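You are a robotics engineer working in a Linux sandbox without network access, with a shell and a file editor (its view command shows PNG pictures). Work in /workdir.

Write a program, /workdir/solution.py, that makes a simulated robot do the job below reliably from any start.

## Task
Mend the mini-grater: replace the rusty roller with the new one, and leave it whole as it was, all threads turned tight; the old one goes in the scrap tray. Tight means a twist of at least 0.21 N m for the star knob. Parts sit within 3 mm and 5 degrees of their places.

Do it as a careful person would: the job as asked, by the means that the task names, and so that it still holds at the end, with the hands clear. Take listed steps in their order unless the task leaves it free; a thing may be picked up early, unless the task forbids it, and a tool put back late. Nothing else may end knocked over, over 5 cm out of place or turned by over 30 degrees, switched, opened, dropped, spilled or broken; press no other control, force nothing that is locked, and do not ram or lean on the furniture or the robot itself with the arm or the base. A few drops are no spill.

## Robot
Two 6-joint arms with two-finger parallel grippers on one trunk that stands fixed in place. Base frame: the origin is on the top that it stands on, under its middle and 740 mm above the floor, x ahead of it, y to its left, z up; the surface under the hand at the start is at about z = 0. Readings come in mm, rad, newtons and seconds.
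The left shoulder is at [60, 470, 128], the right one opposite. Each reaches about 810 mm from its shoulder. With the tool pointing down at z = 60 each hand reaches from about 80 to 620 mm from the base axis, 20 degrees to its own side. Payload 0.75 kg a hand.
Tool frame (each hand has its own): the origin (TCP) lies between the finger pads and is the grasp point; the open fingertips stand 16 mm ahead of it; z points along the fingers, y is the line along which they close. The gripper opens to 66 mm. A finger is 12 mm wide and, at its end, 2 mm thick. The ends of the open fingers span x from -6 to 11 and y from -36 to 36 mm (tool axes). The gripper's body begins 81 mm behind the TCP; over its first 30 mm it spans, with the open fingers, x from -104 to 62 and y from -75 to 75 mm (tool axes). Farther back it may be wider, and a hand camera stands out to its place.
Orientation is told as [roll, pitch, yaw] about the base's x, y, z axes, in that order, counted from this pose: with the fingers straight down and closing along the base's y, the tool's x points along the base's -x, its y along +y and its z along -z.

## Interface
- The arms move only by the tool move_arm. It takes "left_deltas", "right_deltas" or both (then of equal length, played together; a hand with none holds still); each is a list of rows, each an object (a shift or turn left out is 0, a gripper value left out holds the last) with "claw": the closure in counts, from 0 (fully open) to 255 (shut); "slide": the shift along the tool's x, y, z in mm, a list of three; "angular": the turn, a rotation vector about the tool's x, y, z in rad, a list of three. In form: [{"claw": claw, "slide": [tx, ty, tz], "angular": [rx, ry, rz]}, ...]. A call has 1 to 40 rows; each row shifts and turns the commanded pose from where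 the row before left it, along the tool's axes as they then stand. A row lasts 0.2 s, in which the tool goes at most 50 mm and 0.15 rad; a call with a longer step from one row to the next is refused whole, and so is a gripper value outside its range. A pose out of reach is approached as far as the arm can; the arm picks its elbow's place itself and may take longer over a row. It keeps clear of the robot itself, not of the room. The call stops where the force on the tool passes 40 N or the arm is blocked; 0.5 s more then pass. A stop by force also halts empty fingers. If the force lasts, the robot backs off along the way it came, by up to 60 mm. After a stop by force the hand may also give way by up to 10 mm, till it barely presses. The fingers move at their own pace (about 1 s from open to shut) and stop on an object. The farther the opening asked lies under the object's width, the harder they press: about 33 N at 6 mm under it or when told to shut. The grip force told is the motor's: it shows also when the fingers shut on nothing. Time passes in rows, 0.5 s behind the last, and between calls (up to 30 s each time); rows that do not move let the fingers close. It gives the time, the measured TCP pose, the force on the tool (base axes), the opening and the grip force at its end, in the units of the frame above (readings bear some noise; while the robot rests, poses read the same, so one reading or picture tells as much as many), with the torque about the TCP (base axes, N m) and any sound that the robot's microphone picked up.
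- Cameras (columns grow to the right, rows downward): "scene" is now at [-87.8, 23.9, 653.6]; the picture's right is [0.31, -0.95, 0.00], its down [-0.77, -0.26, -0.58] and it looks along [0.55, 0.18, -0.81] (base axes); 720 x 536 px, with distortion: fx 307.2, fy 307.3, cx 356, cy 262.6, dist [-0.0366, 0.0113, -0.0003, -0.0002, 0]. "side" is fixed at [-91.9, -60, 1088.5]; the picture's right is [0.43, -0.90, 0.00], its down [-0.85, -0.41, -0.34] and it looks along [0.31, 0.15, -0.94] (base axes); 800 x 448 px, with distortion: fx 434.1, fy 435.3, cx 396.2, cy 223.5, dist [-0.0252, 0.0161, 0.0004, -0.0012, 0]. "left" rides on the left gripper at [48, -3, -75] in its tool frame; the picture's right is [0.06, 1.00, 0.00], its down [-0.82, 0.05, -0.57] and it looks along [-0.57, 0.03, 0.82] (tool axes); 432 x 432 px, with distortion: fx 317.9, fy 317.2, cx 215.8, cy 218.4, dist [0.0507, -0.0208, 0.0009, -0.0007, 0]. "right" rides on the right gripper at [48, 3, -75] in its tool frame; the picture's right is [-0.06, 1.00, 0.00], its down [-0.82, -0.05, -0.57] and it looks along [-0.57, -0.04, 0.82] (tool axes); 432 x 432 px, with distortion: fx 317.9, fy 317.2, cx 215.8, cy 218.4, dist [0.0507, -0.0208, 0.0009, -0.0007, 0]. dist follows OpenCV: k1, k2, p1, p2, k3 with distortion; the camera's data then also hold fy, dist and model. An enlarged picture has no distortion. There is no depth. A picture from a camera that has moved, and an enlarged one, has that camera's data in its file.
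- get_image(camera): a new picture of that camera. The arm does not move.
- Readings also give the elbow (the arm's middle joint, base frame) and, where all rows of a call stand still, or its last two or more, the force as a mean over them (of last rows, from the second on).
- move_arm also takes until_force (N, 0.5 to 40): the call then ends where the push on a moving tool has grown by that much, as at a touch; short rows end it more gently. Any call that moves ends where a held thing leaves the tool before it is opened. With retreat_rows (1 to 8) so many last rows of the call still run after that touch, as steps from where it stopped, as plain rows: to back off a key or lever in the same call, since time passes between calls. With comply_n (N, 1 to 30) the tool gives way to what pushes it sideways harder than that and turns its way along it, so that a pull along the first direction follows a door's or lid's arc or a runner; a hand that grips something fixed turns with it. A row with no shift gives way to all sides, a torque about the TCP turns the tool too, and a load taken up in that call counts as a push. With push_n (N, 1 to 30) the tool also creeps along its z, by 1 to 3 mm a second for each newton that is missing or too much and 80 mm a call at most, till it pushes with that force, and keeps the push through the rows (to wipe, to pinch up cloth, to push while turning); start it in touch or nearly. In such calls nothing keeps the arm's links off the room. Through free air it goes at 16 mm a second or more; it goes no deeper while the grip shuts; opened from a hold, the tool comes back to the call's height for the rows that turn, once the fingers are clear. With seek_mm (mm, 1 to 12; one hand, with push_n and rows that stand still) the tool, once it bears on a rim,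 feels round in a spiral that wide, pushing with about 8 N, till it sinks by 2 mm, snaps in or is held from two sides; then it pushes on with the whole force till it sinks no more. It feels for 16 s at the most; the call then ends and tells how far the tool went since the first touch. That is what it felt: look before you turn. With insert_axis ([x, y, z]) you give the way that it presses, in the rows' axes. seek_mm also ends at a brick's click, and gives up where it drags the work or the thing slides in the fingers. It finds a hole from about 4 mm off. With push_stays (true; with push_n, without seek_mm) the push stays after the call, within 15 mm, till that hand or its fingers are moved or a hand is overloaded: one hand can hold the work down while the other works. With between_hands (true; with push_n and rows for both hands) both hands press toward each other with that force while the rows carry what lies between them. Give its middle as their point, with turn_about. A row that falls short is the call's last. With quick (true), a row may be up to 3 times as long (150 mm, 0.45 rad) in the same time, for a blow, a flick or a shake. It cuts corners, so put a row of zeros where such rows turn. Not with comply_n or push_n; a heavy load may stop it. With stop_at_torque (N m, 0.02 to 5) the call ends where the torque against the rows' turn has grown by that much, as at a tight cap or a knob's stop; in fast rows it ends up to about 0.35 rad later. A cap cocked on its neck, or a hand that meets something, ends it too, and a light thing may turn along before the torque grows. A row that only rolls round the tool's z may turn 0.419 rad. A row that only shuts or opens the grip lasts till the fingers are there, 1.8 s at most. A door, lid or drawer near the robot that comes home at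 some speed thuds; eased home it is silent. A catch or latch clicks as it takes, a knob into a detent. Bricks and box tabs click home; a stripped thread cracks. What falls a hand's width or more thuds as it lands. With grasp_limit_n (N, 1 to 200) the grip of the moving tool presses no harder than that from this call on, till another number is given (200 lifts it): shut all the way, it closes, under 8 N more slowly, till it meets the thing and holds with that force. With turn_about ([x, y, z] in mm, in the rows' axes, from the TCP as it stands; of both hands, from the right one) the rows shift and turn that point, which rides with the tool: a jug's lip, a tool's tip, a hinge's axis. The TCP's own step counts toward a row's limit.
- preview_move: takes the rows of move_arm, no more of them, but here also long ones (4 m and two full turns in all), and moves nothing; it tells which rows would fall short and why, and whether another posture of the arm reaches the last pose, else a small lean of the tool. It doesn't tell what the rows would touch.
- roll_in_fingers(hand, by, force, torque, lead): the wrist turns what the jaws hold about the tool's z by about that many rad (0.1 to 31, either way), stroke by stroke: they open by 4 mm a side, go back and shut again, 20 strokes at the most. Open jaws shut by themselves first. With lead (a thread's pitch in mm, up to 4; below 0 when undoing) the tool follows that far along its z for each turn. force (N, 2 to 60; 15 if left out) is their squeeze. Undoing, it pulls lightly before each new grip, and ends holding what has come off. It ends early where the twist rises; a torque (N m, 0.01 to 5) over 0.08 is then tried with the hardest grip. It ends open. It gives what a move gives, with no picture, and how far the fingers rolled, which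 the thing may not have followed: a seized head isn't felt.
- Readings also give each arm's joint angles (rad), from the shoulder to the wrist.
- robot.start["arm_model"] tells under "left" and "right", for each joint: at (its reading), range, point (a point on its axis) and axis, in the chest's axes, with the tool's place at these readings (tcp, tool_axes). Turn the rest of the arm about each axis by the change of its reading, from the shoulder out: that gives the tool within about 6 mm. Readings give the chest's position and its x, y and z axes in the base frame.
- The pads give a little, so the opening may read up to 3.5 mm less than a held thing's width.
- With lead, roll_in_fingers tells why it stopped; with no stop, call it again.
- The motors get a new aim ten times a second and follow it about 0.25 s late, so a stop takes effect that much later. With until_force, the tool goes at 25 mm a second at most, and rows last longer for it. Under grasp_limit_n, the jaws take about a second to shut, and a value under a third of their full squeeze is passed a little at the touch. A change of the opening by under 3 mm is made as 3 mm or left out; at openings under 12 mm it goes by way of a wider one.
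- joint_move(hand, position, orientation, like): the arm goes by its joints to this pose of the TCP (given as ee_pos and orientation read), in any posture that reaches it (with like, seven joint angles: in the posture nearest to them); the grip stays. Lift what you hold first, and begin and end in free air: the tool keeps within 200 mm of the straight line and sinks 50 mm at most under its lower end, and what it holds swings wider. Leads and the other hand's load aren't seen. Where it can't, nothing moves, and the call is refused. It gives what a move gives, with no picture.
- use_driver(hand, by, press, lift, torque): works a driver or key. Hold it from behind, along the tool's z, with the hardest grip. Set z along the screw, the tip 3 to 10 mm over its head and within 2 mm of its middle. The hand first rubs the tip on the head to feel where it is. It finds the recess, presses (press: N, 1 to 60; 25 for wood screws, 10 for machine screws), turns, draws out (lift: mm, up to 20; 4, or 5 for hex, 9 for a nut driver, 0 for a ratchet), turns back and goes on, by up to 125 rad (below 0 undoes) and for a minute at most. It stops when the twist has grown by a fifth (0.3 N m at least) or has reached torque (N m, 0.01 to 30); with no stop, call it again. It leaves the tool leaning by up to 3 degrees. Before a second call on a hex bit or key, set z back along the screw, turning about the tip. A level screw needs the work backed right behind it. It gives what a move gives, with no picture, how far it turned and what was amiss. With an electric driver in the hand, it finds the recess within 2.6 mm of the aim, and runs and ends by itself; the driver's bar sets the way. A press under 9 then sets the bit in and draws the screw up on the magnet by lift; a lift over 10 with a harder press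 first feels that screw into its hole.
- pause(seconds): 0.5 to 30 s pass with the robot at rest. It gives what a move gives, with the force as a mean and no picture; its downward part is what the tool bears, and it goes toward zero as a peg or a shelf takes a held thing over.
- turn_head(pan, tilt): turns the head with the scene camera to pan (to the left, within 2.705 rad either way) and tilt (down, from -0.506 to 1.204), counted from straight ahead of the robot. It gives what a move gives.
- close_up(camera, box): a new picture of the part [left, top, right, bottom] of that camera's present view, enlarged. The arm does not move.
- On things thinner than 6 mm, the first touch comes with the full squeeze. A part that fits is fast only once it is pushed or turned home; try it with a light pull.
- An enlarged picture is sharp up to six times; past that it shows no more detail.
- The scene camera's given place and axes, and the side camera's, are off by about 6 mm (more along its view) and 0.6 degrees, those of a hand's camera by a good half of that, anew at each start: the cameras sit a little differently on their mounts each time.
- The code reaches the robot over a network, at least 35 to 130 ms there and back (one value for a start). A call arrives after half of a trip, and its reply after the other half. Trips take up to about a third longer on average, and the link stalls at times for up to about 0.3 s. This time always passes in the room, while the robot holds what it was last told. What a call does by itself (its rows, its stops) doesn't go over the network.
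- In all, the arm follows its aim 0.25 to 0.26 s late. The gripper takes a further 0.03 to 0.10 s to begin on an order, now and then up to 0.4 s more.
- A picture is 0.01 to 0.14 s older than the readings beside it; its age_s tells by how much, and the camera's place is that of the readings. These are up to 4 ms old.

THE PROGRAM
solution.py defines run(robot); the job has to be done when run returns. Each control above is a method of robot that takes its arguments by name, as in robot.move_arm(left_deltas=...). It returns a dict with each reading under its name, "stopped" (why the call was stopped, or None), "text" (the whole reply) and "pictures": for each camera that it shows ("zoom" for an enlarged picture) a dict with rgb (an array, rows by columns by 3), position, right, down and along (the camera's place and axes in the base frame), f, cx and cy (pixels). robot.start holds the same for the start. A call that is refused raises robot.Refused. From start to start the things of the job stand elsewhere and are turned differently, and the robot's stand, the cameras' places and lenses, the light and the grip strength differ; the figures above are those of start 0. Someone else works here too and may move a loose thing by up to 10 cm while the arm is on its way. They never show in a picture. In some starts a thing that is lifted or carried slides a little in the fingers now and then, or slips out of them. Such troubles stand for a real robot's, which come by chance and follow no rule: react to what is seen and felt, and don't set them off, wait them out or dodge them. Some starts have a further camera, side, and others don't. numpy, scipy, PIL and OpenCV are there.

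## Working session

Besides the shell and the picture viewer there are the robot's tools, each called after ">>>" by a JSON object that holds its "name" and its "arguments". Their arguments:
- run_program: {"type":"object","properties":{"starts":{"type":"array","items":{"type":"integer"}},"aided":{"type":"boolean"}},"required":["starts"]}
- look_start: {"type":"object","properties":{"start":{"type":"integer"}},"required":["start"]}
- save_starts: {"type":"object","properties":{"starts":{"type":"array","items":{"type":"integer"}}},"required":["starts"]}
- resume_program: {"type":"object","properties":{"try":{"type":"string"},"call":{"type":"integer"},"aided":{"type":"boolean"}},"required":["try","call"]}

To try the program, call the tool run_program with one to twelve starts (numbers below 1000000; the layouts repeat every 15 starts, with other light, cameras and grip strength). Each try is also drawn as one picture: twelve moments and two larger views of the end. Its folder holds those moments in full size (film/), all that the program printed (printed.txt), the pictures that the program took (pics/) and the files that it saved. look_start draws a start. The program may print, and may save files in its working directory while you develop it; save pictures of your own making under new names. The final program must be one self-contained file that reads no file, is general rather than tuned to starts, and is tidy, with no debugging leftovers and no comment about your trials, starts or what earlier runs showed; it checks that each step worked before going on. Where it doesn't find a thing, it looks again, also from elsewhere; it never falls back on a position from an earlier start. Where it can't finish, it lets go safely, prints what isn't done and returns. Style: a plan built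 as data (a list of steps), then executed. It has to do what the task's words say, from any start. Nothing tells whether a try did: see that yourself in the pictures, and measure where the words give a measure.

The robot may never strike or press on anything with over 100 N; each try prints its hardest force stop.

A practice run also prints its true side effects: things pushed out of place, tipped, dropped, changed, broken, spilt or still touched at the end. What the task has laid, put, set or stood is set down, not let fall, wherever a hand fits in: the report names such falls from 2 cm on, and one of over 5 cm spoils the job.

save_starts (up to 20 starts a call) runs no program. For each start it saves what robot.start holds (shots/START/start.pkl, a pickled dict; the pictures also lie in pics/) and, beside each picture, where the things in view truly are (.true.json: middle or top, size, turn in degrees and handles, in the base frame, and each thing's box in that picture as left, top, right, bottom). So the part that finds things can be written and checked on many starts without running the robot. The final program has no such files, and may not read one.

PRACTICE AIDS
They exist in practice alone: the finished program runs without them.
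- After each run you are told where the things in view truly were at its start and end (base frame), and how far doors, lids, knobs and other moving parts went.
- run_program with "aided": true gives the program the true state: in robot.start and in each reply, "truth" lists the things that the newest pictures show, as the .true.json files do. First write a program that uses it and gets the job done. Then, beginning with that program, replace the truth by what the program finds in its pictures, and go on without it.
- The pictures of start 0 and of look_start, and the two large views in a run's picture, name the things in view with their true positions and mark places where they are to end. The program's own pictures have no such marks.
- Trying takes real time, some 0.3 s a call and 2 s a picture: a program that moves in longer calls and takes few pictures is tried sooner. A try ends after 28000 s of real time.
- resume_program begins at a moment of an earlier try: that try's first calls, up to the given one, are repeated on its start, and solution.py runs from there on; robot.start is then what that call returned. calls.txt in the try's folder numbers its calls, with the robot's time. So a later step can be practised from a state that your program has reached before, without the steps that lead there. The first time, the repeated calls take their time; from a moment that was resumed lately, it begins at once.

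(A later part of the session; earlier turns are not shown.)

```bash
cd /workdir; cat dev/e_cell.py dev/f_find.py
```

```text
# ---------------------------------------------------------------- what stands on the table

THREAD = 7.0          # a knob rises this far before it leaves its thread
STROKE = 60 * DEG     # the wrist turns a knob this far between two grips
TIGHT = 0.3           # N m beyond free running: safely over the 0.21 asked for
APPROACH = 36.0       # the hand looks from this far above where it grips
WORKPLACE = np.array([[30.0, -680.0], [540.0, 680.0]])   # corners of the part of the table that the hands reach


def lattice(xs, ys, z):
    return [(x, y, z) for x in xs for y in ys]


class Thing:
    """Something on the table. T is its pose as last seen, and sure tells whether it is thought to be there still.

    paint: points that show each of its colours; foot: how far its origin lies above what it rests on;
    period: the turn after which it looks the same."""

    mounted, tilts = False, (0,)

    def __init__(self, name, shape, paint=None, foot=0.0, period=180):
        self.name, self.shape, self.paint, self.foot, self.period = name, shape, paint or {}, foot, period * DEG
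        self.bulk, self.T, self.sure = shape.bulk(), None, False
        self.radius = np.linalg.norm(self.bulk[:, :2], axis=1).max()

    def resting(self, rotation):
        """The thing, turned like that, on the plane z = 0."""
        upright = rotation[2, 2] > 0.99
        return pose([0, 0, self.foot if upright else -(self.bulk @ rotation[2]).min()], rotation)

    def settled(self, T):
        """A fitted pose without the slight tilt that only the fit lends it."""
        return flat(T[:3, 3], heading(T, 1) - np.pi / 2) if tilt(T) < 6 * DEG else T

    def seen_at(self, T):
        self.T, self.sure = self.settled(T), True

    def spin(self, T):
        """Covariance of a turn about its own axis that nothing keeps it from."""
        return np.zeros((6, 6))

    def tint(self, view, T, shifts=np.zeros((1, 3))):
        """How well the view shows the thing's colours where it would stand at T, shifted by each of the shifts."""
        if not self.paint:
            return np.full(len(shifts), 0.5)
        return np.hstack([view.likeness(colour, apply(T, points) + shifts[:, None]) for colour, points in self.paint.items()]).mean(1)


class Part(Thing):
    """A part of the grater.

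    seat: its origin in the grater; entry: how far above that it meets the grater; hold: the TCP's height above its
    origin; width: the opening at which it is gripped; opening: that with which the fingers come and go."""

    rise = 0.0

    def __init__(self, name, shape, seat, entry, hold, width, opening, **looks):
        super().__init__(name, shape, **looks)
        self.seat, self.entry, self.hold, self.width, self.opening = flat(seat), entry, hold, width, opening
        self.mounted, self.grip = True, None

    def grips(self):
        """The ways to take it, each as its pose in the tool's frame."""
        return [inv(tool([0, 0, self.hold], yaw * DEG)) for yaw in (-90, 90)]


class Roller(Part):
    def __init__(self, name, colour):
        paint = {colour: lattice((-8, 8), (-24, -4, 14), 8), "yellow": lattice((-9, 0, 9), (35,), 11)}
        super().__init__(name, roller_shape(), (0, -0.7, 74), 14, 9, 41.3, 54, paint=paint, foot=21.25, period=360)

    def settled(self, T):
        across = unit(np.cross(T[:3, 1], UP))
        return pose(T[:3, 3], np.column_stack([across, T[:3, 1], np.cross(across, T[:3, 1])]))

    def grips(self):
        return [inv(tool([0, y, self.hold], yaw * DEG, lean * DEG)) for y in (-18, -3, 12) for lean in range(-30, 31, 6) for yaw in (-90, 90)]


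class Knob(Part):
    rise, tilts = THREAD, (0, 45, 90, 180)

    def __init__(self, name, side):
        paint = {"black": lattice((-8, 0, 8), (-8, 0, 8), 15)}
        super().__init__(name, knob_shape(), (0, side * STUD, 93), 15, 21, 31.3, 46, paint=paint, period=60)
        self.strokes = 0

    def spin(self, T):
        axis = np.r_[0, 0, 0, T[:3, 2]]
        return np.outer(axis, axis) * (20 * DEG) ** 2

    def grips(self):
        """Straight from above if it stands upright; else across its axis, with the tool leaning."""
        standing = abs(self.T[2, 2]) > 0.98
        yaws = np.arange(0, 360, 30) * DEG if standing else heading(self.T, 2) + np.array([0, np.pi])
        star = apply(self.T, [0, 0, 14.7])
        leaning = [tool(star, yaw, lean * DEG) @ pose([-TIP_X, 0, -depth])
                   for yaw in yaws for lean in range(-48, 49, 16 if standing else 8) for depth in (8, 14)]
        straight = [inv(tool([0, 0, self.hold], yaw * DEG)) for yaw in range(0, 360, 15)]
        return straight * bool(tilt(self.T) < 25 * DEG) + [inv(T) @ self.T for T in leaning]


def parts():
    return [Knob("left knob", 1), Knob("right knob", -1),
            Part("hopper", hopper_shape(), (0, 0, SEAT + 10), 17, 66, 51.5, OPEN),
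            Part("clamp", clamp_shape(), (0, 0, SEAT), 27, 15.3, 55.4, OPEN, paint={"red": lattice((-16, 16), (-90, -55, 55, 90), 10)}),
            Roller("rusty roller", "rust"), Roller("new roller", "white")]


def furnishings():
    green = lattice((-40,), (-100, -60, 60, 100), 25) + lattice((120,), (-105, 105), 25) + lattice((94,), (-55, 25), 94)
    return [Thing("grater", frame_shape(), {"green": green}, -BOARD, 360),
            Thing("board", board_shape(), {"beige": lattice((-150, 150), range(-400, 401, 200), 0)}),
            Thing("tray", tray_shape(), {"blue": lattice((-25, 25), (-55, 0, 55), 15)}),
            Thing("roller rest", rest_shape(), {"wood": lattice((-20, 20), (-50, 0, 50), 5), "beige": lattice((-42, 42), (-70, 70), 0)})]


class Relief:
    """How high the things stand over each spot of the table."""

    CELL, CORNER, SIZE = 3.0, np.array([-150.0, -800.0]), (320, 534)

    def __init__(self, things):
        heights = np.full(self.SIZE, -100, np.float32)
        for thing in things:
            points = apply(thing.T, thing.bulk)
            low, high = self.cells(points.min(0) - 5), self.cells(points.max(0) + 5)
            grid = np.mgrid[low[0]:high[0] + 1, low[1]:high[1] + 1].reshape(2, -1).T
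            above = np.column_stack([grid * self.CELL + self.CORNER, np.full(len(grid), 400.0)])
            entry = thing.shape.entry(apply(inv(thing.T), above), np.tile(-400 * thing.T[2, :3], (len(grid), 1)))
            np.maximum.at(heights, tuple(grid.T), 400 * (1 - np.minimum(entry, 1.25)))
            np.maximum.at(heights, tuple(self.cells(points).T), points[:, 2])
        self.widened = {0: heights}

    def cells(self, points):
        return np.clip(np.round((points[..., :2] - self.CORNER) / self.CELL).astype(int), 0, np.array(self.SIZE) - 1)

    def heights(self, points, margin=0):
        """The greatest height of what stands within the margin of each point."""
        if margin not in self.widened:
            disc = cv2.getStructuringElement(cv2.MORPH_ELLIPSE, (2 * round(margin / self.CELL) + 1,) * 2)
            self.widened[margin] = cv2.dilate(self.widened[0], disc)
        cells = self.cells(points)
        return self.widened[margin][cells[..., 0], cells[..., 1]]

    def headroom(self, points, margin):
        return float((points[:, 2] - self.heights(points, margin)).min())

    def clearance(self, points):
        """How far the points stay clear of the things, up to 24 mm; below 0 where they meet one."""
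        for margin in (24, 18, 12, 9, 6, 3, 0):
            if self.headroom(points, margin) > min(margin, 10):
                return margin
        return -10


class Cell:
    """The robot and what it knows of the table."""

    def __init__(self, robot):
        self.hands, self.head = [Hand(robot, "left"), Hand(robot, "right")], Head(robot)
        self.frame, self.board, self.tray, self.rest = furnishings()
        self.parts = {part.name: part for part in parts()}
        self.parts["new roller"].mounted = False

    def things(self, without=()):
        """All that is known to stand on the board or on the grater."""
        for part in self.parts.values():
            if part.mounted and self.frame.T is not None:
                part.T = self.frame.T @ part.seat
        return [thing for thing in (self.frame, self.tray, self.rest, *self.parts.values())
                if thing.T is not None and not self.holder(thing) and thing not in without]

    def assembled(self):
        """The frame and what is mounted on it, save the knobs: those may be turned any way."""
        return [self.frame] + [part for part in self.parts.values() if part.mounted and not isinstance(part, Knob)]

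    def assembly(self):
        shape = Shape().join(self.frame.shape)
        for part in self.assembled()[1:]:
            shape.join(part.shape, part.seat)
        return shape

    def holder(self, thing):
        return next((hand for hand in self.hands if hand.load is thing), None)

    def free_pose(self, part):
        """The part's pose on the grater when nothing holds it there."""
        return raised(self.frame.T @ part.seat, part.rise)

    def ground(self, points):
        """The height of the board or the table under these points."""
        if self.board.T is None:
            return np.full(points.shape[:-1], BOARD)
        return BOARD * np.all(np.abs((points[..., :2] - self.board.T[:2, 3]) @ self.board.T[:2, :2]) < np.add(BOARD_HALF, 2), -1)

    # -- getting about

    def home(self, hand):
        return tool([300, hand.side * 330, 280], -hand.side * 30 * DEG)

    def travel(self, hand, T, width=None):
        """Takes the hand to T, with the other one out of the way."""
        for other in self.hands:
            if other is not hand:
                self.withdraw(other)
        self.route(hand, T, width)

    def withdraw(self, hand):
        if norm(gap(hand.pose, self.home(hand))[:3]) > 30:
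            self.route(hand, self.home(hand))

    def route(self, hand, T, width=None):
        """Takes the hand to T: straight up, across as low as the things allow, and straight down."""
        relief, start = Relief(self.things()), hand.pose
        points = gripper_bulk(max(hand.width, width or 0))
        if hand.load:
            points = np.vstack([points, apply(hand.load.grip, hand.load.bulk)])
        first, last = hand.q, hand.joints_for(T)
        shares = np.linspace(0, 1, 2 + int(norm(gap(T, start)[:2]) / 10 + np.abs(last - first).max() / 0.1))
        path = [pose(start[:3, 3] + s * gap(T, start)[:3], hand.modelled(first + s * (last - first), hand.errors)[:3, :3]) for s in shares]
        swept = [apply(P, points) for P in path]
        lifts = np.array([max(0.0, 14 - relief.headroom(body, 15), BOARD + 8 - body[:, 2].min()) for body in swept])
        if len(path) <= 3:
            lifts[:] = 0
        corners, k = [0], 0
        while k < len(path) - 1:
            k = max(j for j in range(k + 1, len(path))
                    if np.all(lifts[k:j + 1] < np.interp(shares[k:j + 1], shares[[k, j]], lifts[[k, j]]) + 3))
            corners.append(k)
        stops = [raised(path[k], lifts[k]) for k in corners if lifts[k] > 2]
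        log("   travel", hand.name, start[:3, 3], *[P[:3, 3] for P in stops], T[:3, 3])
        for P in stops + [T]:
            hand.move(P, width=width)

    # -- seeing

    def view(self, camera, subject=(), around=None):
        """A picture of a hand's or the head's camera, in which all but the subject is known to stand in the way."""
        view = camera.view(around)
        view.screens += [(thing.shape, thing.T) for thing in self.things(subject) if thing.sure or thing.mounted]
        for hand in self.hands:
            if hand is not camera:
                view.screens.append((gripper_screen(hand.width), hand.pose))
            if hand.load and hand.load not in subject:
                view.screens.append((hand.load.shape, hand.pose @ hand.load.grip))
        return view

    def take_bearings(self, hand):
        return hand.take_bearings(self.assembly(), self.frame.T, self.view(hand, self.assembled()))

    def sight(self, hand, thing, off=4.0, turned=3.0):
        """Looks for a thing near its last pose; gives the pose in which it is seen, or None."""
        view = self.view(hand, [thing], apply(thing.T, thing.bulk))
        prior = np.linalg.inv(leeway(off, off, off / 2, turned / 1.5, turned / 1.5, turned) + thing.spin(thing.T))
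        fit = search(thing.shape, thing.T, [view], prior)
        log("   sight", thing.name, round(fit.score, 2), fit.count, round(view.share(thing.shape, fit.T), 2), round(thing.tint(view, fit.T)[0], 2), show6(gap(fit.T, thing.T)))
        return fit.T if fit.score > 0.57 and fit.count > 30 else None

    def check_grip(self, hand):
        """Makes sure that the part is still between the fingers, and measures how it sits there."""
        part = hand.load
        if not hand.holds():
            raise Trouble(f"the {part.name} is not in the fingers")
        T = hand.pose @ part.grip
        view = self.view(hand, [part], apply(T, part.bulk))
        lever = hand.carried(T) @ np.kron(np.eye(2), hand.pose[:3, :3])
        fits = []
        for slid in (1, 3):
            play = leeway(2.5 * slid, 0.6, 2.5 * slid, 2 if isinstance(part, Knob) else 0.6, 3 * slid, 0.5)
            fits.append(search(part.shape, T, [view], np.linalg.inv(lever @ play @ lever.T + part.spin(T))))
        fit = fits[int(fits[1].score > fits[0].score + 0.03)]
        log("   grip", part.name, hand.width, [round(f.score, 2) for f in fits], fit.count, show6(gap(inv(hand.pose) @ fit.T, part.grip)))
        if fit.score < 0.5:
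            raise Trouble(f"the {part.name} is not seen in the fingers")
        part.grip = inv(hand.pose) @ fit.T

    def cross_check(self, hand):
        """Measures with the head's camera how the held part stands to the grater, whose studs it may hide from the hand's."""
        part, T = hand.load, hand.pose @ hand.load.grip
        around = np.vstack([apply(T, part.bulk), apply(self.frame.T, lattice((-50, 25), (-115, 115), 20))])
        view = self.view(self.head, self.assembled() + [part], around)
        others = view.screens
        view.screens = others + [(part.shape, T)]
        grater = search(self.assembly(), self.frame.T, [view], spread(2, 2, 1, 0.2, 0.2, 0.4))
        view.T = self.frame.T @ inv(grater.T) @ view.T
        view.screens = others + [(self.assembly(), self.frame.T)]
        fit = refine(part.shape, T, [view], spread(0.6, 0.8, 0.6, 0.3, 0.2, 0.2))
        log("   cross", round(grater.score, 2), show6(gap(grater.T, self.frame.T)), round(fit.score, 2), fit.count, show6(gap(fit.T, T)))
        if min(grater.score, fit.score) > 0.55 and fit.count > 40:
            part.grip = inv(hand.pose) @ fit.T


# ---------------------------------------------------------------- finding things

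def guesses(cell, thing, view, area):
    """The likeliest poses of a thing within the area, by its colours and edges in the view."""
    pitch = np.clip(thing.radius / 5, 4, 10)
    places = np.mgrid[area[0, 0]:area[1, 0] + 1:pitch, area[0, 1]:area[1, 1] + 1:pitch].reshape(2, -1).T
    places = np.column_stack([places, cell.ground(places)])
    relief = Relief([other for other in cell.things([thing]) if isinstance(thing, Part) and (other.sure or other.mounted)])
    blur = int(np.clip(2 * round(0.6 * pitch * view.f / view.project(places.mean(0))[1]), 4, 16))
    chosen = []
    for angle in thing.tilts:
        options = []
        for yaw in np.arange(0, 2 * np.pi if angle % 180 else thing.period, 1.2 * pitch / thing.radius):
            rest = thing.resting(rot([0, 0, yaw]) @ rot([angle * DEG, 0, 0]))
            probes = apply(rest, thing.bulk[::len(thing.bulk) // 40]) + places[:, None]
            shifts = places + np.outer((relief.heights(probes) - probes[..., 2]).max(1).clip(0), UP)
            tints = thing.tint(view, rest, shifts)
            likely = np.argsort(-tints)[:400 if thing.paint else None]
            middle = shifts[likely[0]] if thing.paint else shifts.mean(0)
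            steps = np.column_stack([shifts[likely] - middle, np.zeros((len(likely), 3))])
            merits = rank(thing.shape, nudged(rest, middle), view, steps, blur) + 0.4 * tints[likely]
            options += [(merits[k], nudged(rest, shifts[likely[k]])) for k in np.argsort(-merits)[:8]]
        distinct = []
        for _, T in sorted(options, key=lambda option: -option[0]):
            if len(distinct) < 4 and all(norm(gap(T, P)[:2]) + thing.radius * abs(wrap(gap(T, P)[5], thing.period)) > 4 * pitch for P in distinct):
                distinct.append(T)
        chosen += distinct
    return chosen


def find(cell, camera, thing, area, made_of=()):
    """Looks for a thing within the area, then closer at the best guesses; gives its pose, or None."""
    def fit_in(view, T, off):
        aloft = isinstance(thing, Part) and apply(T, thing.bulk)[:, 2].min() > BOARD + 8
        sunk, tilted = (7, 12) if aloft else (2, 5) if isinstance(thing, Part) else (1, 0.3)
        loose = leeway(off, off, sunk, tilted, tilted, off / thing.radius / DEG) + thing.spin(T) + camera.doubt_at(T)
        fit = search(thing.shape, T, [view], np.linalg.inv(loose), tries=1500, keep=3)
        shown = min(1.0, 1.25 * view.share(thing.shape, fit.T))
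        return shown * fit.score + (1 - shown) * 0.3 + 0.4 * thing.tint(view, fit.T)[0], fit

    subject = [thing, *made_of]
    wide = cell.view(camera, subject, lattice(area[:, 0], area[:, 1], 0) + lattice(area[:, 0], area[:, 1], 100))
    starts = guesses(cell, thing, wide, area) + ([cell.free_pose(thing)] if isinstance(thing, Part) else [])
    rough = sorted((fit_in(wide, T, 7) for T in starts), key=lambda option: -option[0])
    close, seen_at = [], None
    for merit, fit in rough[:2 * len(thing.tilts)]:
        if merit >= rough[0][0] - 0.2:
            if seen_at is None or norm(gap(fit.T, seen_at)[:3]) > 25:
                view, seen_at = cell.view(camera, subject, apply(fit.T, thing.bulk)), fit.T
            close.append(fit_in(view, fit.T, 3))
    log("   find", thing.name, np.array([m for m, _ in rough[:5]]), *[np.array((m, f.score, f.count, tilt(f.T) / DEG)) for m, f in close])
    merit, fit = max(close, key=lambda option: option[0])
    return fit.T if merit > 0.82 and fit.score > 0.55 else None


def area_round(T, reach):
    return np.clip([T[:2, 3] - reach, T[:2, 3] + reach], *WORKPLACE)


def locate_grater(cell):
    """Finds the grater with the head's camera; the first time, that also tells how the camera sits."""
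    grater = Thing("grater", cell.assembly(), cell.frame.paint, cell.frame.foot, 360)
    if cell.frame.T is not None:
        view = cell.view(cell.head, cell.assembled(), apply(cell.frame.T, grater.bulk))
        fit = search(grater.shape, cell.frame.T, [view], spread(5, 5, 0.3, 0.1, 0.1, 2))
        log("   grater", round(fit.score, 2), show6(gap(fit.T, cell.frame.T)))
        if fit.score > 0.6:
            cell.frame.seen_at(raised(fit.T, -fit.T[2, 3]))
            return
    for pan in (0.0, 0.4, -0.4):
        cell.head.turn(pan)
        T = find(cell, cell.head, grater, WORKPLACE, cell.assembled())
        if T is not None:
            cell.frame.seen_at(raised(T, -T[2, 3]))
            cell.head.learn(cell.frame.T @ inv(T))
            return
    raise Trouble("the grater is not found")


def lookouts(cell, thing):
    """Cameras and areas in which to look for a thing: the head's camera first, then the hands' from above."""
    middles = [flat([x, y, 0]) for x, y in ((320, -450), (320, -270), (320, -90), (320, 90), (320, 270), (320, 450), (130, -130), (130, 130))]
    if thing.T is not None:
        yield cell.head, area_round(thing.T, 140)
        middles = sorted(middles + [flat(np.clip(thing.T[:3, 3], [220, -500, 0], [420, 500, 0]))], key=lambda T: norm(gap(T, thing.T)[:2]))
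    yield cell.head, WORKPLACE
    for middle in middles:
        hand = cell.hands[int(middle[1, 3] < 0)]
        for yaw in (-90, 0):
            T = middle @ tool([0, 0, 240], hand.side * yaw * DEG) @ pose([90, 0, 0])
            if hand.radius(T) > 170 and hand.chain.reaches(T):
                cell.travel(hand, T)
                yield hand, area_round(middle, 130)


def spot(cell, camera, thing, area):
    """Finds a thing within the area and notes its pose, turned as nearly as may be as it was; tells whether it did."""
    T = find(cell, camera, thing, area)
    if T is not None:
        turn = 0.0 if thing.T is None else heading(thing.T, 1) - heading(T, 1)
        thing.seen_at(T @ flat([0, 0, 0], turn - wrap(turn, thing.period)))
    return T is not None


def locate(cell, thing):
    if not any(spot(cell, camera, thing, area) for camera, area in lookouts(cell, thing)):
        raise Trouble(f"the {thing.name} is not found")


def has_moved(cell, thing):
    """Whether the head's camera shows that the thing is no longer where it was."""
    view = cell.view(cell.head, [thing], apply(thing.T, thing.bulk))
    prior = np.linalg.inv(leeway(3, 3, 1.5, 1.5, 1.5, 3 / thing.radius / DEG) + thing.spin(thing.T))
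    fit = search(thing.shape, thing.T, [view], prior, tries=1500, keep=3)
    log("   still", thing.name, round(fit.score, 2), fit.count, show6(gap(fit.T, thing.T)))
    return view.share(thing.shape, thing.T) > 0.4 and (fit.score < 0.6 or norm(gap(fit.T, thing.T)[:3]) > 7)
```

```bash
cd /workdir; cat dev/g_work.py
```

```text
# ---------------------------------------------------------------- choosing hands, grips and places

def ease(hand, T, lift):
    """How comfortably the hand works at T and that far above it: 0 at the limit of its reach, 1 well within."""
    try:
        postures = [hand.joints_for(P) for P in (T, raised(T, lift))]
    except Trouble:
        return 0.0
    ranges = hand.chain.range
    spare = min(min(q[2] - 0.5, 3 * (np.ptp(ranges, axis=1) / 2 - np.abs(q - ranges.mean(1))).min() - 0.4) for q in postures)
    return float(np.clip(spare / 0.4, 0, 1))


def room_for(cell, relief, points):
    """How far these points of the gripper stay clear of the things; below 0 where they meet one, or the ground."""
    return relief.clearance(points) if np.all(points[:, 2] > cell.ground(points) + 1) else -10


def nearest_hand(cell, T):
    return min(cell.hands, key=lambda hand: hand.radius(T))


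def knob_pose(cell, hand, part, turn):
    """The tool at a mounted knob, turned from where the fingers stand beside the hopper."""
    return cell.free_pose(part) @ tool([0, 0, part.hold], -hand.side * 90 * DEG + turn)


def delivery(cell, hand, part, grip, target):
    """The tool's pose with the part at the target, or None if that grip won't do for it."""
    T = target @ inv(grip)
    if isinstance(part, Knob):
        return knob_pose(cell, hand, part, 0) if tilt(T) > 172 * DEG and hand is nearest_hand(cell, target) else None
    return T if isinstance(part, Roller) or tilt(T) > 168 * DEG else None


def stance(part, grip):
    """How a part in that grip can be put down with the fingers closing along y: upright, or a knob on its rim."""
    held = DOWNWARD @ grip[:3, :3]
    goal = UP if tilt(held) < 55 * DEG else np.array([np.sign(held[0, 2]), 0.0, 0.0])
    return part.resting(rot(unit(np.cross(held[:, 2], goal)) * np.arccos(np.clip(held[:, 2] @ goal, -1, 1))) @ held)


def grip_options(cell, part, target, without=()):
    """Merit, hand and grip for each way to take the part; those with which it can go straight to the target come first."""
    relief, bulk, options = Relief(cell.things([part, *without])), gripper_bulk(part.opening), []
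    for grip in part.grips():
        T = part.T @ inv(grip)
        room, parked = room_for(cell, relief, apply(T, bulk)), stance(part, grip)
        gain = tilt(part.T) - tilt(parked)
        if room < 0 or tilt(T) < 125 * DEG or apply(parked @ inv(grip), bulk)[:, 2].min() < 1 or gain < min(tilt(part.T), 80 * DEG) - 5 * DEG:
            continue
        for hand in cell.hands:
            comfort = ease(hand, T, APPROACH + 30 * isinstance(part, Roller)) if hand.radius(T) > 150 else 0
            if comfort == 0:
                continue
            end = None if target is None else delivery(cell, hand, part, grip, target)
            end_room = 18 if end is None or isinstance(part, Knob) else room_for(cell, relief, apply(end, bulk))
            end_comfort = 0 if end is None or end_room < 0 else ease(hand, end, APPROACH + 30 * isinstance(part, Roller))
            ends, spare = ([T, end], min(room, end_room)) if end_comfort else ([T], room)
            facing = min(unit(hand.chain.shoulder[:2] - P[:2, 3]) @ unit(P[:2, 0]) for P in ends)
            lean = max(np.pi - tilt(P) for P in (T, parked @ inv(grip))) / DEG
            merit = (np.sqrt(min(comfort, end_comfort or 1)) + 0.8 * np.sqrt(min(spare, 18) / 18) + 0.1 * facing - lean / 100
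                     - norm(inv(grip)[:3, 3] - [0, 0, part.hold]) / 200 - max(hand.radius(P) for P in ends) / 1000)
            options.append((merit + (0.4 if room < 3 else 2) * bool(end_comfort), hand, grip))
    return sorted(options, key=lambda option: -option[0])


def best_spot(cell, hand, part, grip, others):
    """The free spot on the board nearest to the part's seat where the hand can put it down among the others."""
    relief, home = Relief(others), cell.frame.T @ part.seat
    needed = Relief([thing for thing in others if thing is cell.tray or (isinstance(thing, Roller) and not thing.mounted)])
    fingers = apply(inv(grip), gripper_bulk(part.opening))
    berth = 48 if np.ptp(part.bulk[:, 2]) > 60 else 21
    options = []
    for turn in range(-150, 181, 30) if isinstance(part, Knob) else (0, 90, -90, 180):
        level = flat([0, 0, 0], (turn - hand.side * 90) * DEG) @ stance(part, grip)
        extent = np.abs(apply(level, part.bulk)).max(0) + 8
        for x in np.arange(extent[0] - BOARD_HALF[0], BOARD_HALF[0] - extent[0], 8):
            for y in np.arange(extent[1] - BOARD_HALF[1], BOARD_HALF[1] - extent[1], 12):
                T = cell.board.T @ nudged(level, [x, y, 0])
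                if 230 < hand.radius(T) < 520:
                    behind = gap(T, home)[0] / 10 * (berth > 40)
                    options.append((48 - behind - norm((T - home)[:2, 3]) / 8 - abs(turn) / 10, T))
    best = -np.inf, None
    for bound, T in sorted(options, key=lambda option: -option[0]):
        body = apply(T, part.bulk)
        if bound <= best[0]:
            break
        if relief.headroom(body * [1, 1, 0], 12) > 0:
            room = min(relief.clearance(body), relief.clearance(apply(T, fingers)) + 6)
            merit = bound - 2 * (24 - room) - 40 * (needed.headroom(body * [1, 1, 0], berth) < 0)
            if room >= 12 and merit > best[0] and ease(hand, T @ inv(grip), 60) > 0.5:
                best = merit, T
    if best[1] is None:
        raise Trouble(f"there is no free spot for the {part.name}")
    return best[1]


def choose_spot(cell, hand, keep_clear=()):
    """Where to put the held part by; a knob leaves room for the large parts that come off after it."""
    part, others = hand.load, cell.things() + list(keep_clear)
    for later in (cell.parts["hopper"], cell.parts["clamp"]):
        if isinstance(part, Knob) and later.mounted and cell.parts["rusty roller"].mounted:
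            ghost, taker = Thing(later.name, later.shape), nearest_hand(cell, later.T)
            ghost.T = best_spot(cell, taker, later, inv(tool([0, 0, later.hold], -taker.side * 90 * DEG)), others)
            others.append(ghost)
    return best_spot(cell, hand, part, part.grip, others)


# ---------------------------------------------------------------- handling the parts

def above_seat(cell, part, T):
    """How far the part at T is above its seat on the grater; infinite if it is somewhere else."""
    miss = gap(T, cell.frame.T @ part.seat)
    return miss[2] if norm(miss[:2]) < 10 and miss[2] > -10 else np.inf


def lift(cell, hand, part, T):
    """Shuts the fingers on the part at T, lifts it clear and measures how it sits in them; tells whether it came."""
    hand.fingers(0)
    start, was_mounted = hand.pose, part.mounted
    if abs(hand.width - part.width) > 4:
        hand.fingers(part.opening)
        part.sure = False
        raise Trouble(f"the fingers missed the {part.name}")
    part.grip = inv(start) @ T
    part.grip[1, 3] -= apply(part.grip, part.bulk.mean(0))[1]
    hand.load, part.mounted = part, False
    if not hand.draw(max(12, part.entry + 6 - above_seat(cell, part, T))):
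        hand.lower(start, 0)
        hand.load, part.mounted = None, was_mounted
        hand.fingers(part.opening)
        return False
    cell.check_grip(hand)
    return True


def approach(cell, hand, part, grip):
    """Brings the open fingers over the part; tells whether it is there, and still there at a second look."""
    cell.travel(hand, raised(part.T @ inv(grip), APPROACH), part.opening)
    if part.mounted:
        if not cell.take_bearings(hand):
            raise Trouble("the grater is not seen where it stood")
        return True
    for off, turned, limit in ((5, 5, 14), (3, 3, 3.5)):
        T = cell.sight(hand, part, off, turned)
        if T is None or norm(gap(T, part.T)[:3]) > limit or abs(tilt(part.settled(T)) - tilt(part.T)) > 14 * DEG:
            part.sure = spot(cell, hand, part, area_round(part.T, 50))
            if not part.sure:
                raise Trouble(f"the {part.name} is not where it was")
            return False
        if isinstance(part, Knob):
            T = T @ flat([0, 0, 0], -rotvec(inv(part.T) @ T)[2])
        part.seen_at(T)
        if off == 5:
            hand.move(raised(part.T @ inv(grip), APPROACH - 8), within=2)
    return True


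def make_room(cell, part, target):
    """Puts by the loose part that keeps the hands from this one."""
    for other in sorted(cell.things([part]), key=lambda other: norm(gap(other.T, part.T)[:2])):
        if isinstance(other, Part) and not other.mounted and other.name != "rusty roller" and grip_options(cell, other, None):
            options = grip_options(cell, part, target, [other])
            if options:
                ghost = Thing("gripper", gripper_screen(part.opening))
                ghost.T = part.T @ inv(options[0][2])
                hand = pick(cell, other)
                return set_down(cell, hand, choose_spot(cell, hand, [ghost]))
    part.sure = False
    raise Trouble(f"no hand gets at the {part.name}")


def pick(cell, part, target=None):
    """Takes a part that is loose, or mounted but free; gives the hand that holds it."""
    for _ in range(4):
        options = grip_options(cell, part, target)
        if not options:
            make_room(cell, part, target)
            continue
        merit, hand, grip = options[0]
        log("   grip choice", part.name, hand.name, round(merit, 2), len(options), round(180 - tilt(part.T @ inv(grip)) / DEG), round(tilt(part.T) / DEG), inv(grip)[:3, 3])
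        if approach(cell, hand, part, grip):
            hand.arrive(part.T @ inv(grip), 0.6 if part.mounted else 1.0)
            if not lift(cell, hand, part, part.T):
                raise Trouble(f"the {part.name} does not come off")
            return hand
    raise Trouble(f"the {part.name} can't be taken")


def let_go(cell, hand):
    """Opens the fingers and rises from the part."""
    part = hand.load
    part.seen_at(hand.pose @ part.grip)
    hand.load = None
    hand.fingers(part.opening)
    hand.move(raised(hand.pose, APPROACH), pace=8)


def set_down(cell, hand, T):
    """Puts the held part down gently at T."""
    part = hand.load
    cell.travel(hand, raised(T @ inv(part.grip), 30))
    cell.check_grip(hand)
    T = raised(T, 0) if not isinstance(part, Knob) else T @ flat([0, 0, 0], rotvec(inv(T) @ hand.pose @ part.grip)[2])
    hand.move(raised(T @ inv(part.grip), 10), pace=8, within=3)
    if hand.lower(T @ inv(part.grip), 18) > 7:
        raise Trouble(f"something is in the way of the {part.name}")
    let_go(cell, hand)
    T = cell.sight(hand, part)
    if T is not None:
        part.seen_at(T)
    elif not spot(cell, hand, part, area_round(part.T, 50)):
        part.sure = False
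        raise Trouble(f"the {part.name} did not stay where it was put")


def fetch(cell, part, target):
    """Gets the part into a hand so that it can go to the target, if need be by way of a free spot; gives the hand."""
    for _ in range(4):
        hand = cell.holder(part) or pick(cell, part, target)
        end = delivery(cell, hand, part, part.grip, target)
        if end is not None and ease(hand, end, APPROACH) > 0:
            if isinstance(part, Knob) or Relief(cell.things()).clearance(apply(end, gripper_bulk(part.width))) >= 0:
                return hand
        set_down(cell, hand, choose_spot(cell, hand))
    raise Trouble(f"the {part.name} can't be taken the right way")


def line_up_over(cell, hand, engaged):
    """Brings the held part over the grater so that sinking by the shoulder leads it to that pose."""
    part = hand.load
    hand.move(hand.hover(engaged @ inv(part.grip), 13), pace=8, within=3)
    hand.line_up(engaged @ inv(part.grip), part.grip[:3, 3], within=1.0)
    cell.take_bearings(hand)
    cell.check_grip(hand)
    if not isinstance(part, (Knob, Roller)):
        cell.cross_check(hand)
    hand.line_up(engaged @ inv(part.grip), part.grip[:3, 3])


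def seat(cell, hand, target):
    """Leads the held part onto the grater and down to the target."""
    part = hand.load
    entry = part.entry - above_seat(cell, part, target)
    cell.travel(hand, raised(target @ inv(part.grip), entry + 25))
    cell.take_bearings(hand)
    cell.check_grip(hand)
    for aside in ((0, 0), (0, 0), (0, 0.8), (0, -0.8), (0.8, 0), (-0.8, 0)):
        engaged = nudged(target, [*aside, entry - 4])
        line_up_over(cell, hand, engaged)
        for beyond in (1, 4):
            above = gap(hand.pose @ part.grip, engaged)[2]
            if above > 1 and hand.push < 12:
                hand.sink(above + beyond)
                log("   sink", show6(gap(hand.pose @ part.grip, engaged)), round(hand.push, 1))
        if gap(hand.pose @ part.grip, engaged)[2] < 1.5:
            cell.check_grip(hand)
            if hand.lower(target @ inv(part.grip), 4) < 4:
                return
        log("   not in", show6(gap(hand.pose @ part.grip, target)))
        if not hand.draw(entry + 8 - gap(hand.pose @ part.grip, target)[2]):
            break
        cell.check_grip(hand)
        if delivery(cell, hand, part, part.grip, target) is None:
            break
    raise Trouble(f"the {part.name} does not go on")


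def stand_at_knob(cell, hand, part):
    """Brings the open fingers round a mounted knob; gives the posture in the middle of a stroke."""
    T = knob_pose(cell, hand, part, 0)
    cell.travel(hand, raised(T, 22), part.opening)
    if not cell.take_bearings(hand):
        raise Trouble("the grater is not seen where it stood")
    hand.arrive(T)
    return hand.q.copy()


def regrip(cell, hand, part, q, angle):
    """Opens the fingers, turns them to that angle and mends the hand's place if it has drifted."""
    hand.twist(q, np.linspace(hand.twist_angle(q), angle, 4)[1:], part.opening)
    miss = gap(hand.read, hand.chain.forward(np.r_[q[:5], hand.q[5]])[0])
    if norm(miss[:2]) > 1.5 or abs(miss[2]) > 3.5:
        hand.arrive(knob_pose(cell, hand, part, angle))
        q[:5] = hand.q[:5]


def unscrew(cell, part):
    """Turns a knob off its stud and lifts it; gives the hand that holds it."""
    hand = nearest_hand(cell, part.T)
    for due in (40, 46, 58, 82):
        q = stand_at_knob(cell, hand, part)
        while part.strokes < due:
            part.strokes += 1
            regrip(cell, hand, part, q, -STROKE / 2)
            hand.twist(q, np.linspace(-STROKE / 2, STROKE / 2, 4)[1:], 0)
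            if hand.stopped or abs(hand.width - part.width) > 4:
                raise Trouble(f"the fingers lost the {part.name}")
        if lift(cell, hand, part, flat(cell.free_pose(part)[:3, 3], heading(hand.pose))):
            return hand
    raise Trouble(f"the {part.name} does not come off")


def tighten(cell, hand, part):
    """Turns a mounted knob down its stud till it is tight."""
    q, running = stand_at_knob(cell, hand, part), [0.1]
    for stroke in range(60):
        regrip(cell, hand, part, q, STROKE / 2)
        angle = hand.twist(q, np.linspace(STROKE / 2, -STROKE / 2, 9)[1:], 0, stop_at_torque=0.12)
        if abs(hand.width - part.width) > 4:
            raise Trouble(f"the fingers lost the {part.name}")
        idle = np.median(running)
        running.append(hand.moment[2])
        if hand.stopped or hand.moment[2] > idle + 0.1:
            log("   stroke", stroke, round(angle / DEG), hand.moment[2], idle)
            for angle in np.arange(angle, -STROKE / 2 - 15 * DEG, -2.5 * DEG):
                hand.twist(q, [angle] * 4)
                log("      ", round(angle / DEG), hand.moment[2], round((hand.twist_angle(q) - angle) / DEG, 1))
                if hand.moment[2] > idle + TIGHT:
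                    hand.relax()
                    hand.fingers(part.opening)
                    hand.move(raised(hand.pose, 25), pace=8)
                    return
    raise Trouble(f"the {part.name} does not get tight")
```

```bash
cd /workdir; cat dev/h_plan.py dev/y1.py dev/dbg.py dev/t10.py dev/lib.py dev/ck.py dev/tr.py
```

```text
# ---------------------------------------------------------------- the steps of the plan

def survey(cell):
    for hand in cell.hands:
        cell.withdraw(hand)
    locate_grater(cell)
    for thing in (cell.board, cell.tray, cell.parts["new roller"]):
        locate(cell, thing)
    spot(cell, cell.head, cell.rest, WORKPLACE)


def calibrate(cell):
    for hand in cell.hands:
        side = hand.side
        cell.travel(hand, tool([330, side * 260, 200], -side * 60 * DEG))
        if not hand.find_mount():
            raise Trouble(f"the {hand.name} hand's camera does not see its fingers")
        along, seen = np.clip(120 - side * cell.frame.T[1, 3], 100, 240), 0
        for x, y, z, yaw in ((-20, along, 240, 20), (0, along + 30, 200, 120), (0, along, 200, 90)):
            cell.travel(hand, cell.frame.T @ tool([x, side * y, z], -side * yaw * DEG))
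            seen += cell.take_bearings(hand)
        if seen < 2:
            raise Trouble(f"the {hand.name} hand's camera does not see the grater")


def take_off(cell, name):
    part = cell.parts[name]
    hand = cell.holder(part)
    if not hand and not part.mounted and Relief([cell.frame]).headroom(apply(part.T, part.bulk) * [1, 1, 0], 6) > 0:
        return
    hand = hand or (unscrew(cell, part) if isinstance(part, Knob) and part.mounted else pick(cell, part))
    set_down(cell, hand, choose_spot(cell, hand))


def in_tray(cell, part):
    points = apply(inv(cell.tray.T) @ part.T, part.bulk)
    return not cell.holder(part) and np.all(np.abs(points[:, :2]) < (45, 75)) and points[:, 2].max() < 54


def scrap(cell, name):
    part = cell.parts[name]
    if in_tray(cell, part):
        return
    hand = fetch(cell, part, raised(cell.tray.T, 4 + part.foot))
    for _ in range(2):
        cell.travel(hand, raised(cell.tray.T, 4 + part.foot + 50) @ inv(part.grip))
        T = cell.sight(hand, cell.tray, 6, 3)
        if T is None or norm(gap(T, cell.tray.T)[:2]) > 15:
            cell.tray.sure = False
            raise Trouble("the tray is not where it was")
        cell.tray.seen_at(raised(T, BOARD - T[2, 3]))
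    set_down(cell, hand, raised(cell.tray.T, 4 + part.foot))
    if not in_tray(cell, part):
        raise Trouble(f"the {name} does not lie in the tray")


def check_seat(cell, hand, part, target):
    """Makes sure that a part, just let go of, sits at the target."""
    cell.take_bearings(hand)
    part.T = target
    T = cell.sight(hand, part, 3, 2)
    if T is None:
        part.sure = False
        raise Trouble(f"the {part.name} is not seen in its place")
    part.seen_at(T)
    miss = gap(part.settled(T), target)
    if norm(miss[:2]) > 3 or abs(miss[2]) > 3 or norm(miss[3:5]) > 5 * DEG:
        raise Trouble(f"the {part.name} does not sit in its place")


def put_on(cell, name):
    part = cell.parts[name]
    target = cell.free_pose(part)
    hand = fetch(cell, part, target)
    if isinstance(part, Knob):
        target = flat(target[:3, 3], heading(knob_pose(cell, hand, part, STROKE / 2) @ part.grip))
    seat(cell, hand, target)
    if isinstance(part, Knob):
        hand.twist(hand.q.copy(), -np.arange(1, 4) * STROKE / 3)
    let_go(cell, hand)
    check_seat(cell, hand, part, target)
    part.mounted = True


def screw_tight(cell, name):
    part = cell.parts[name]
    hand = nearest_hand(cell, part.T)
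    tighten(cell, hand, part)
    check_seat(cell, hand, part, cell.frame.T @ part.seat)


def clear_away(cell):
    for hand in cell.hands:
        cell.travel(hand, cell.home(hand), OPEN)


PLAN = [
    ("find the grater and the other things", survey),
    ("calibrate the arms on the grater", calibrate),
    ("take off the left knob", take_off, "left knob"),
    ("take off the right knob", take_off, "right knob"),
    ("take off the hopper", take_off, "hopper"),
    ("take off the clamp", take_off, "clamp"),
    ("lay the rusty roller in the scrap tray", scrap, "rusty roller"),
    ("put in the new roller", put_on, "new roller"),
    ("put on the clamp", put_on, "clamp"),
    ("put on the hopper", put_on, "hopper"),
    ("put on the left knob", put_on, "left knob"),
    ("turn the left knob tight", screw_tight, "left knob"),
    ("put on the right knob", put_on, "right knob"),
    ("turn the right knob tight", screw_tight, "right knob"),
    ("take the hands clear", clear_away),
]
ATTEMPTS = 5


def recover(cell):
    """After a step has gone wrong: takes the hands up and away, and finds out where all loose things are now."""
    for hand in cell.hands:
        if hand.load:
            hand.relax()
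        elif hand.squeeze > 5:
            hand.fingers(min(OPEN, max(46, hand.width + 12)))
        if hand.pose[2, 3] < 220:
            hand.move(raised(hand.pose, 45), pace=8)
    for hand in cell.hands:
        cell.withdraw(hand)
    if cell.frame.T is not None:
        locate_grater(cell)
        loose = [thing for thing in cell.things([cell.frame]) if not thing.mounted]
        for thing in loose:
            thing.sure = thing.sure and not has_moved(cell, thing)
        for thing in loose:
            if thing is cell.rest and not thing.sure:
                spot(cell, cell.head, thing, area_round(thing.T, 140))
            elif not thing.sure:
                locate(cell, thing)
import traceback
def run(robot):
    robot=Proxy(robot); s=restore(robot) or dict(cell=Cell(robot),i=0); cell=s['cell']
    for label,step,*args in PLAN[s['i']:]:
        for attempt in range(ATTEMPTS):
            try:
                if attempt or s.get('trouble'): s['trouble']=False; recover(cell)
                step(cell,*args); break
            except Trouble as t:
                log('TROUBLE',label,'|',t); s['trouble']=True; checkpoint(s,'trouble')
                keep('head',None,robot.close_up(camera='scene',box=[130,170,590,400])['pictures']['zoom'])
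        else:
            log('GAVE UP',label); break
        s['i']+=1; checkpoint(s,label)
    log('\n'*3+' '*2600+'end')


import pickle,glob,os
np.set_printoptions(precision=2,suppress=True,linewidth=170)
def show6(v): return np.round(np.r_[v[:3],v[3:]/DEG],2)
def log(*a): print(*a,flush=True)
_n=[0]; NOTE={}; LAST={}
def truth(r,name):
    t=r['truth']; t=t['things'] if isinstance(t,dict) else t
    return [x for x in t if x['name']==name and 'centre' in x]
def keep(kind,hand,picture):
    _n[0]+=1
    d=dict(pic=picture,note=dict(NOTE),kind=kind,truth=LAST.get('reply',{}).get('truth'),call=LAST.get('n'))
    if hand is not None: d.update(h=hand.name,read=hand.read,pose=hand.pose,mount=hand.mount,w=hand.width,q=hand.q)
    pickle.dump(d,open('v%03d.pkl'%_n[0],'wb'))
    cv2.imwrite('v%03d.jpg'%_n[0],np.ascontiguousarray(picture['rgb'][...,::-1]),[1,92])
class Proxy:
    def __init__(s,r): s._r=r; s.start=r.start; s.Refused=r.Refused; LAST['n']=0; LAST['reply']=r.start
    def __getattr__(s,k):
        f=getattr(s._r,k)
        def g(**a):
            r=f(**a); LAST['n']+=1; LAST['reply']=r
            if 'left_ee_pos' in r: LAST['moved']=r; LAST['m']=LAST['n']
            if 'left_ee_pos' in r:
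                t=r.get('truth') or []; t=t['things'] if isinstance(t,dict) else t
                snd=[l for l in r['text'].split('\n') if 'sound' in l.lower() or 'heard' in l.lower()]
                with open('trace.txt','a') as fo: print(LAST['n'],r['time_s'],k,*[(h[0],r[h+'_ee_pos'],r[h+'_width'],r[h+'_gripper_force']) for h in ('left','right') if h+'_deltas' in a],r['stopped'] or '',*snd,file=fo)
            return r
        return g
class _P(pickle.Pickler):
    def persistent_id(s,o):
        if isinstance(o,Proxy): return ('robot',)
        if (isinstance(o,type) or type(o).__name__=='function') and globals().get(getattr(o,'__name__',None)) is o and o.__module__==Proxy.__module__: return ('g',o.__name__)
class _U(pickle.Unpickler):
    def persistent_load(s,p): return s.robot if p[0]=='robot' else globals()[p[1]]
def _key(r): return '%.1f_%s'%(r['time_s'],'_'.join('%.1f'%v for v in list(r['left_ee_pos'])+list(r['right_ee_pos'])))
def checkpoint(state,label):
    os.makedirs('/workdir/ckpt',exist_ok=True)
    r=LAST.get('moved',{}); log('== call',LAST.get('m'),'t',r.get('time_s'),'v',_n[0],label)
    if 'left_ee_pos' in r:
        with open('/workdir/ckpt/%s.pkl'%_key(r),'wb') as f: _P(f).dump((state,LAST['m']))
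def restore(robot):
    if robot.start['time_s']<=0: return None
    num=lambda k: np.array([float(x) for x in k.split('_')])
    best=min(glob.glob('/workdir/ckpt/*.pkl'),key=lambda f:(round(float(np.abs((num(os.path.basename(f)[:-4])-num(_key(robot.start)))*[5,1,1,1,1,1,1]).sum()),2),-os.path.getmtime(f)))
    log('restore',best,_key(robot.start))
    with open(best,'rb') as f:
        u=_U(f); u.robot=robot; state,LAST['n']=u.load()
    upgrade(state['cell']); return state
def upgrade(cell):
    old=[cell.frame,cell.board,cell.tray,cell.rest]+list(cell.parts.values()); new=furnishings()+parts()
    for o,n in zip(old,new):
        for k in ('T','mounted','grip','strokes'):
            if hasattr(o,k): setattr(n,k,getattr(o,k))
        n.sure=getattr(o,'sure',True)
        for h in cell.hands:
            if h.load is o: h.load=n
    cell.frame,cell.board,cell.tray,cell.rest=new[:4]; cell.parts={p.name:p for p in new[4:]}; cell.head.seated=True
import sys; sys.path.insert(0,'/workdir/dev')
from lib import *
import time
class R: pass
def truthof(n):
    d={}
    for t in json.load(open(f'/workdir/shots/{n}/pics/000_scene.true.json'))['things']:
        if 'centre' in t: d[t['name']]=t
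    return d
def mkcell(n):
    r=R(); r.start=pickle.load(open(f'/workdir/shots/{n}/start.pkl','rb')); cell=Cell(r); t=truthof(n)
    c=t['steel hopper']['centre']; G=flat([c[0],c[1],0])
    cell.frame.seen_at(G); cell.board.seen_at(G@flat([70,0,12])); cell.tray.seen_at(G@flat([-20,270,12])); cell.rest.seen_at(G@flat([0,-250,12]))
    x=t['new roller']; cell.parts['new roller'].seen_at(flat(x['centre'],(x['yaw']+90)*DEG)); cell.things(); return cell
if __name__=='__main__':
  for n in [int(a) for a in sys.argv[1:]] or range(15):
    cell=mkcell(n); G=cell.frame.T; out=[]; t0=time.time()
    for name in ('left knob','right knob','hopper','clamp'):
        p=cell.parts[name]
        if 'knob' in name: h=nearest_hand(cell,p.T); T=knob_pose(cell,h,p,0); p.grip=inv(T)@cell.free_pose(p)
        else: m,h,p.grip=grip_options(cell,p,None)[0]; T=p.T@inv(p.grip)
        h.q=h.joints_for(T); h.load=p; p.mounted=False
        S=choose_spot(cell,h); p.seen_at(S); h.load=None
        room=Relief(cell.things([p])); out.append('%s %d,%d,%d r%d/%d'%(h.name[0],*gap(S,G)[:2],heading(S)/DEG if 'knob' not in name else 0,room.clearance(apply(S,p.bulk)),room.clearance(apply(S@inv(p.grip),gripper_bulk(p.opening)))))
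    for name in ('rusty roller','new roller','clamp','hopper','left knob','right knob'):
        p=cell.parts[name]; tg=raised(cell.tray.T,25) if 'rusty' in name else cell.free_pose(p); m,h,g=grip_options(cell,p,tg)[0]; T=p.T@inv(g); U=tg@inv(g)
        out.append('%s m%.1f l%d r%d'%(h.name[0],m,np.arcsin(T[2,0])/DEG,Relief(cell.things([p])).clearance(apply(T,gripper_bulk(p.opening))))); p.mounted='rusty' not in name; p.T=tg
    print(n,G[1,3],' | '.join(out),'%.0fs'%(time.time()-t0),flush=True)
# dev helper: loads the parts of the program into one namespace
import glob,json,pickle,sys,os
for _f in sorted(glob.glob('/workdir/dev/[a-h]_*.py')): exec(compile(open(_f).read(),_f,'exec'))
sys.path.insert(0,'/workdir/dev')
from mont import mont
np.set_printoptions(precision=2,suppress=True,linewidth=170)
def load(fn):
    d=json.load(open(fn[:-4]+'.json')); d['rgb']=cv2.imread(fn)[...,::-1].copy(); return d
def draw(view,items,scale=1,im=None):
    if im is None: im=cv2.resize(view.rgb[...,::-1],None,fx=scale,fy=scale,interpolation=cv2.INTER_CUBIC).copy()
    for k,(shape,T) in enumerate(items):
        p,t,_=view.visible(shape,T)
        if not len(p): continue
        for u in view.project(apply(T,p))[0]:
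            cv2.circle(im,tuple(np.round(((u+.5)*scale-.5)*16).astype(int).tolist()),14,[(255,0,255),(0,255,255),(255,255,0),(0,0,255)][k%4],-1,cv2.LINE_AA,4)
    return im
def show6(v): return np.round(np.r_[v[:3],v[3:]/DEG],2)
def edge_report(items,width=2.0,minn=15,thr=0.12):
    """items: (view, shape, T). Solves a shift per tagged edge."""
    acc={}
    for view,shape,T in items:
        p,t,tags=view.visible(shape,T)
        if len(p)<3: continue
        px,n,rate=view.across(apply(T,p),t@T[:3,:3].T); rate=rate@T[:3,:3]
        off,st=view.crossings(px,n,int(2.5*width+1)); w=st**2*np.exp(-.5*(off/width)**2)
        k=w.argmax(1); i=np.arange(len(p)); miss=off[i,k]; tr=w[i,k]/(w[i,k]+.08)
        for j,tag in enumerate(tags):
            if tag[0]=='line': J=np.r_[rate[j],0]
            elif tag[0]=='ring': J=np.r_[rate[j],rate[j]@unit(p[j]-tag[1])]
            elif tag[0]=='barrel':
                ax=unit(np.subtract(tag[2],tag[1])); o=p[j]-tag[1]; J=np.r_[rate[j],rate[j]@unit(o-ax*(o@ax))]
            else: J=np.r_[rate[j],rate[j]@unit(p[j]*[1,1,0])]
            acc.setdefault(tag,[]).append(np.r_[J,miss[j],tr[j]])
    for tag,a in acc.items():
        a=np.array(a)
        if len(a)<minn: continue
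        J,m,w=a[:,:4],a[:,4],a[:,5].copy()
        for _ in range(4):
            H=J.T*w@J+np.eye(4)*4; d=np.linalg.solve(H,J.T*w@m); w=a[:,5]/(1+((m-J@d)/0.7)**2)
        if abs(d).max()>thr or w.mean()<0.3: print(tag[0],*[np.round(x,1) if not np.isscalar(x) else x for x in tag[1:]],'n',len(a),'w %.2f'%w.mean(),'d',d)
def log(*a): print(*a)
def keep(*a): pass
def loadv(fn):
    d=pickle.load(open(fn,'rb')); v=View(d['pic']); v.d=d
    if 'h' in d:
        v.in_hand=inv(d['mount'])@inv(d['read'])@v.told; v.T=d['pose']@v.in_hand; v.screens=[(finger_screen(d['w']),d['pose'])]
    return v
# loads a checkpoint offline
import sys; sys.path.insert(0,'/workdir/dev')
import lib; from lib import *
class Fake:
    start=None
class _U(pickle.Unpickler):
    def persistent_load(s,p): return Fake() if p[0]=='robot' else getattr(lib,p[1])
def ck(t):
    f=sorted(glob.glob('/workdir/ckpt/%s_*.pkl'%t),key=os.path.getmtime)[-1]
    return _U(open(f,'rb')).load()[0]['cell']
import sys,glob,pickle,numpy as np
d0=sys.argv[1]; last={}
for f in sorted(glob.glob(d0+'/v*.pkl')):
    d=pickle.load(open(f,'rb')); t=d['truth']
    if not t: continue
    t=t['things'] if isinstance(t,dict) else t
    for x in t:
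        if 'centre' not in x or not any(k in x['name'] for k in sys.argv[2:]): continue
        s=np.r_[x['centre'],x['tilt']]; prev=last.setdefault(x['name'],[])
        if any(np.abs(s-p).max()<3.5 for p in prev[-(4 if 'knob' in x['name'] else 1):]): continue
        prev.append(s); print(f[-8:-4],'call',d['call'],d.get('h','head'),np.round(d['pose'][:3,3]) if 'pose' in d else '',x['name'],x['centre'],'yaw',x['yaw'],'tilt',x['tilt'])
```

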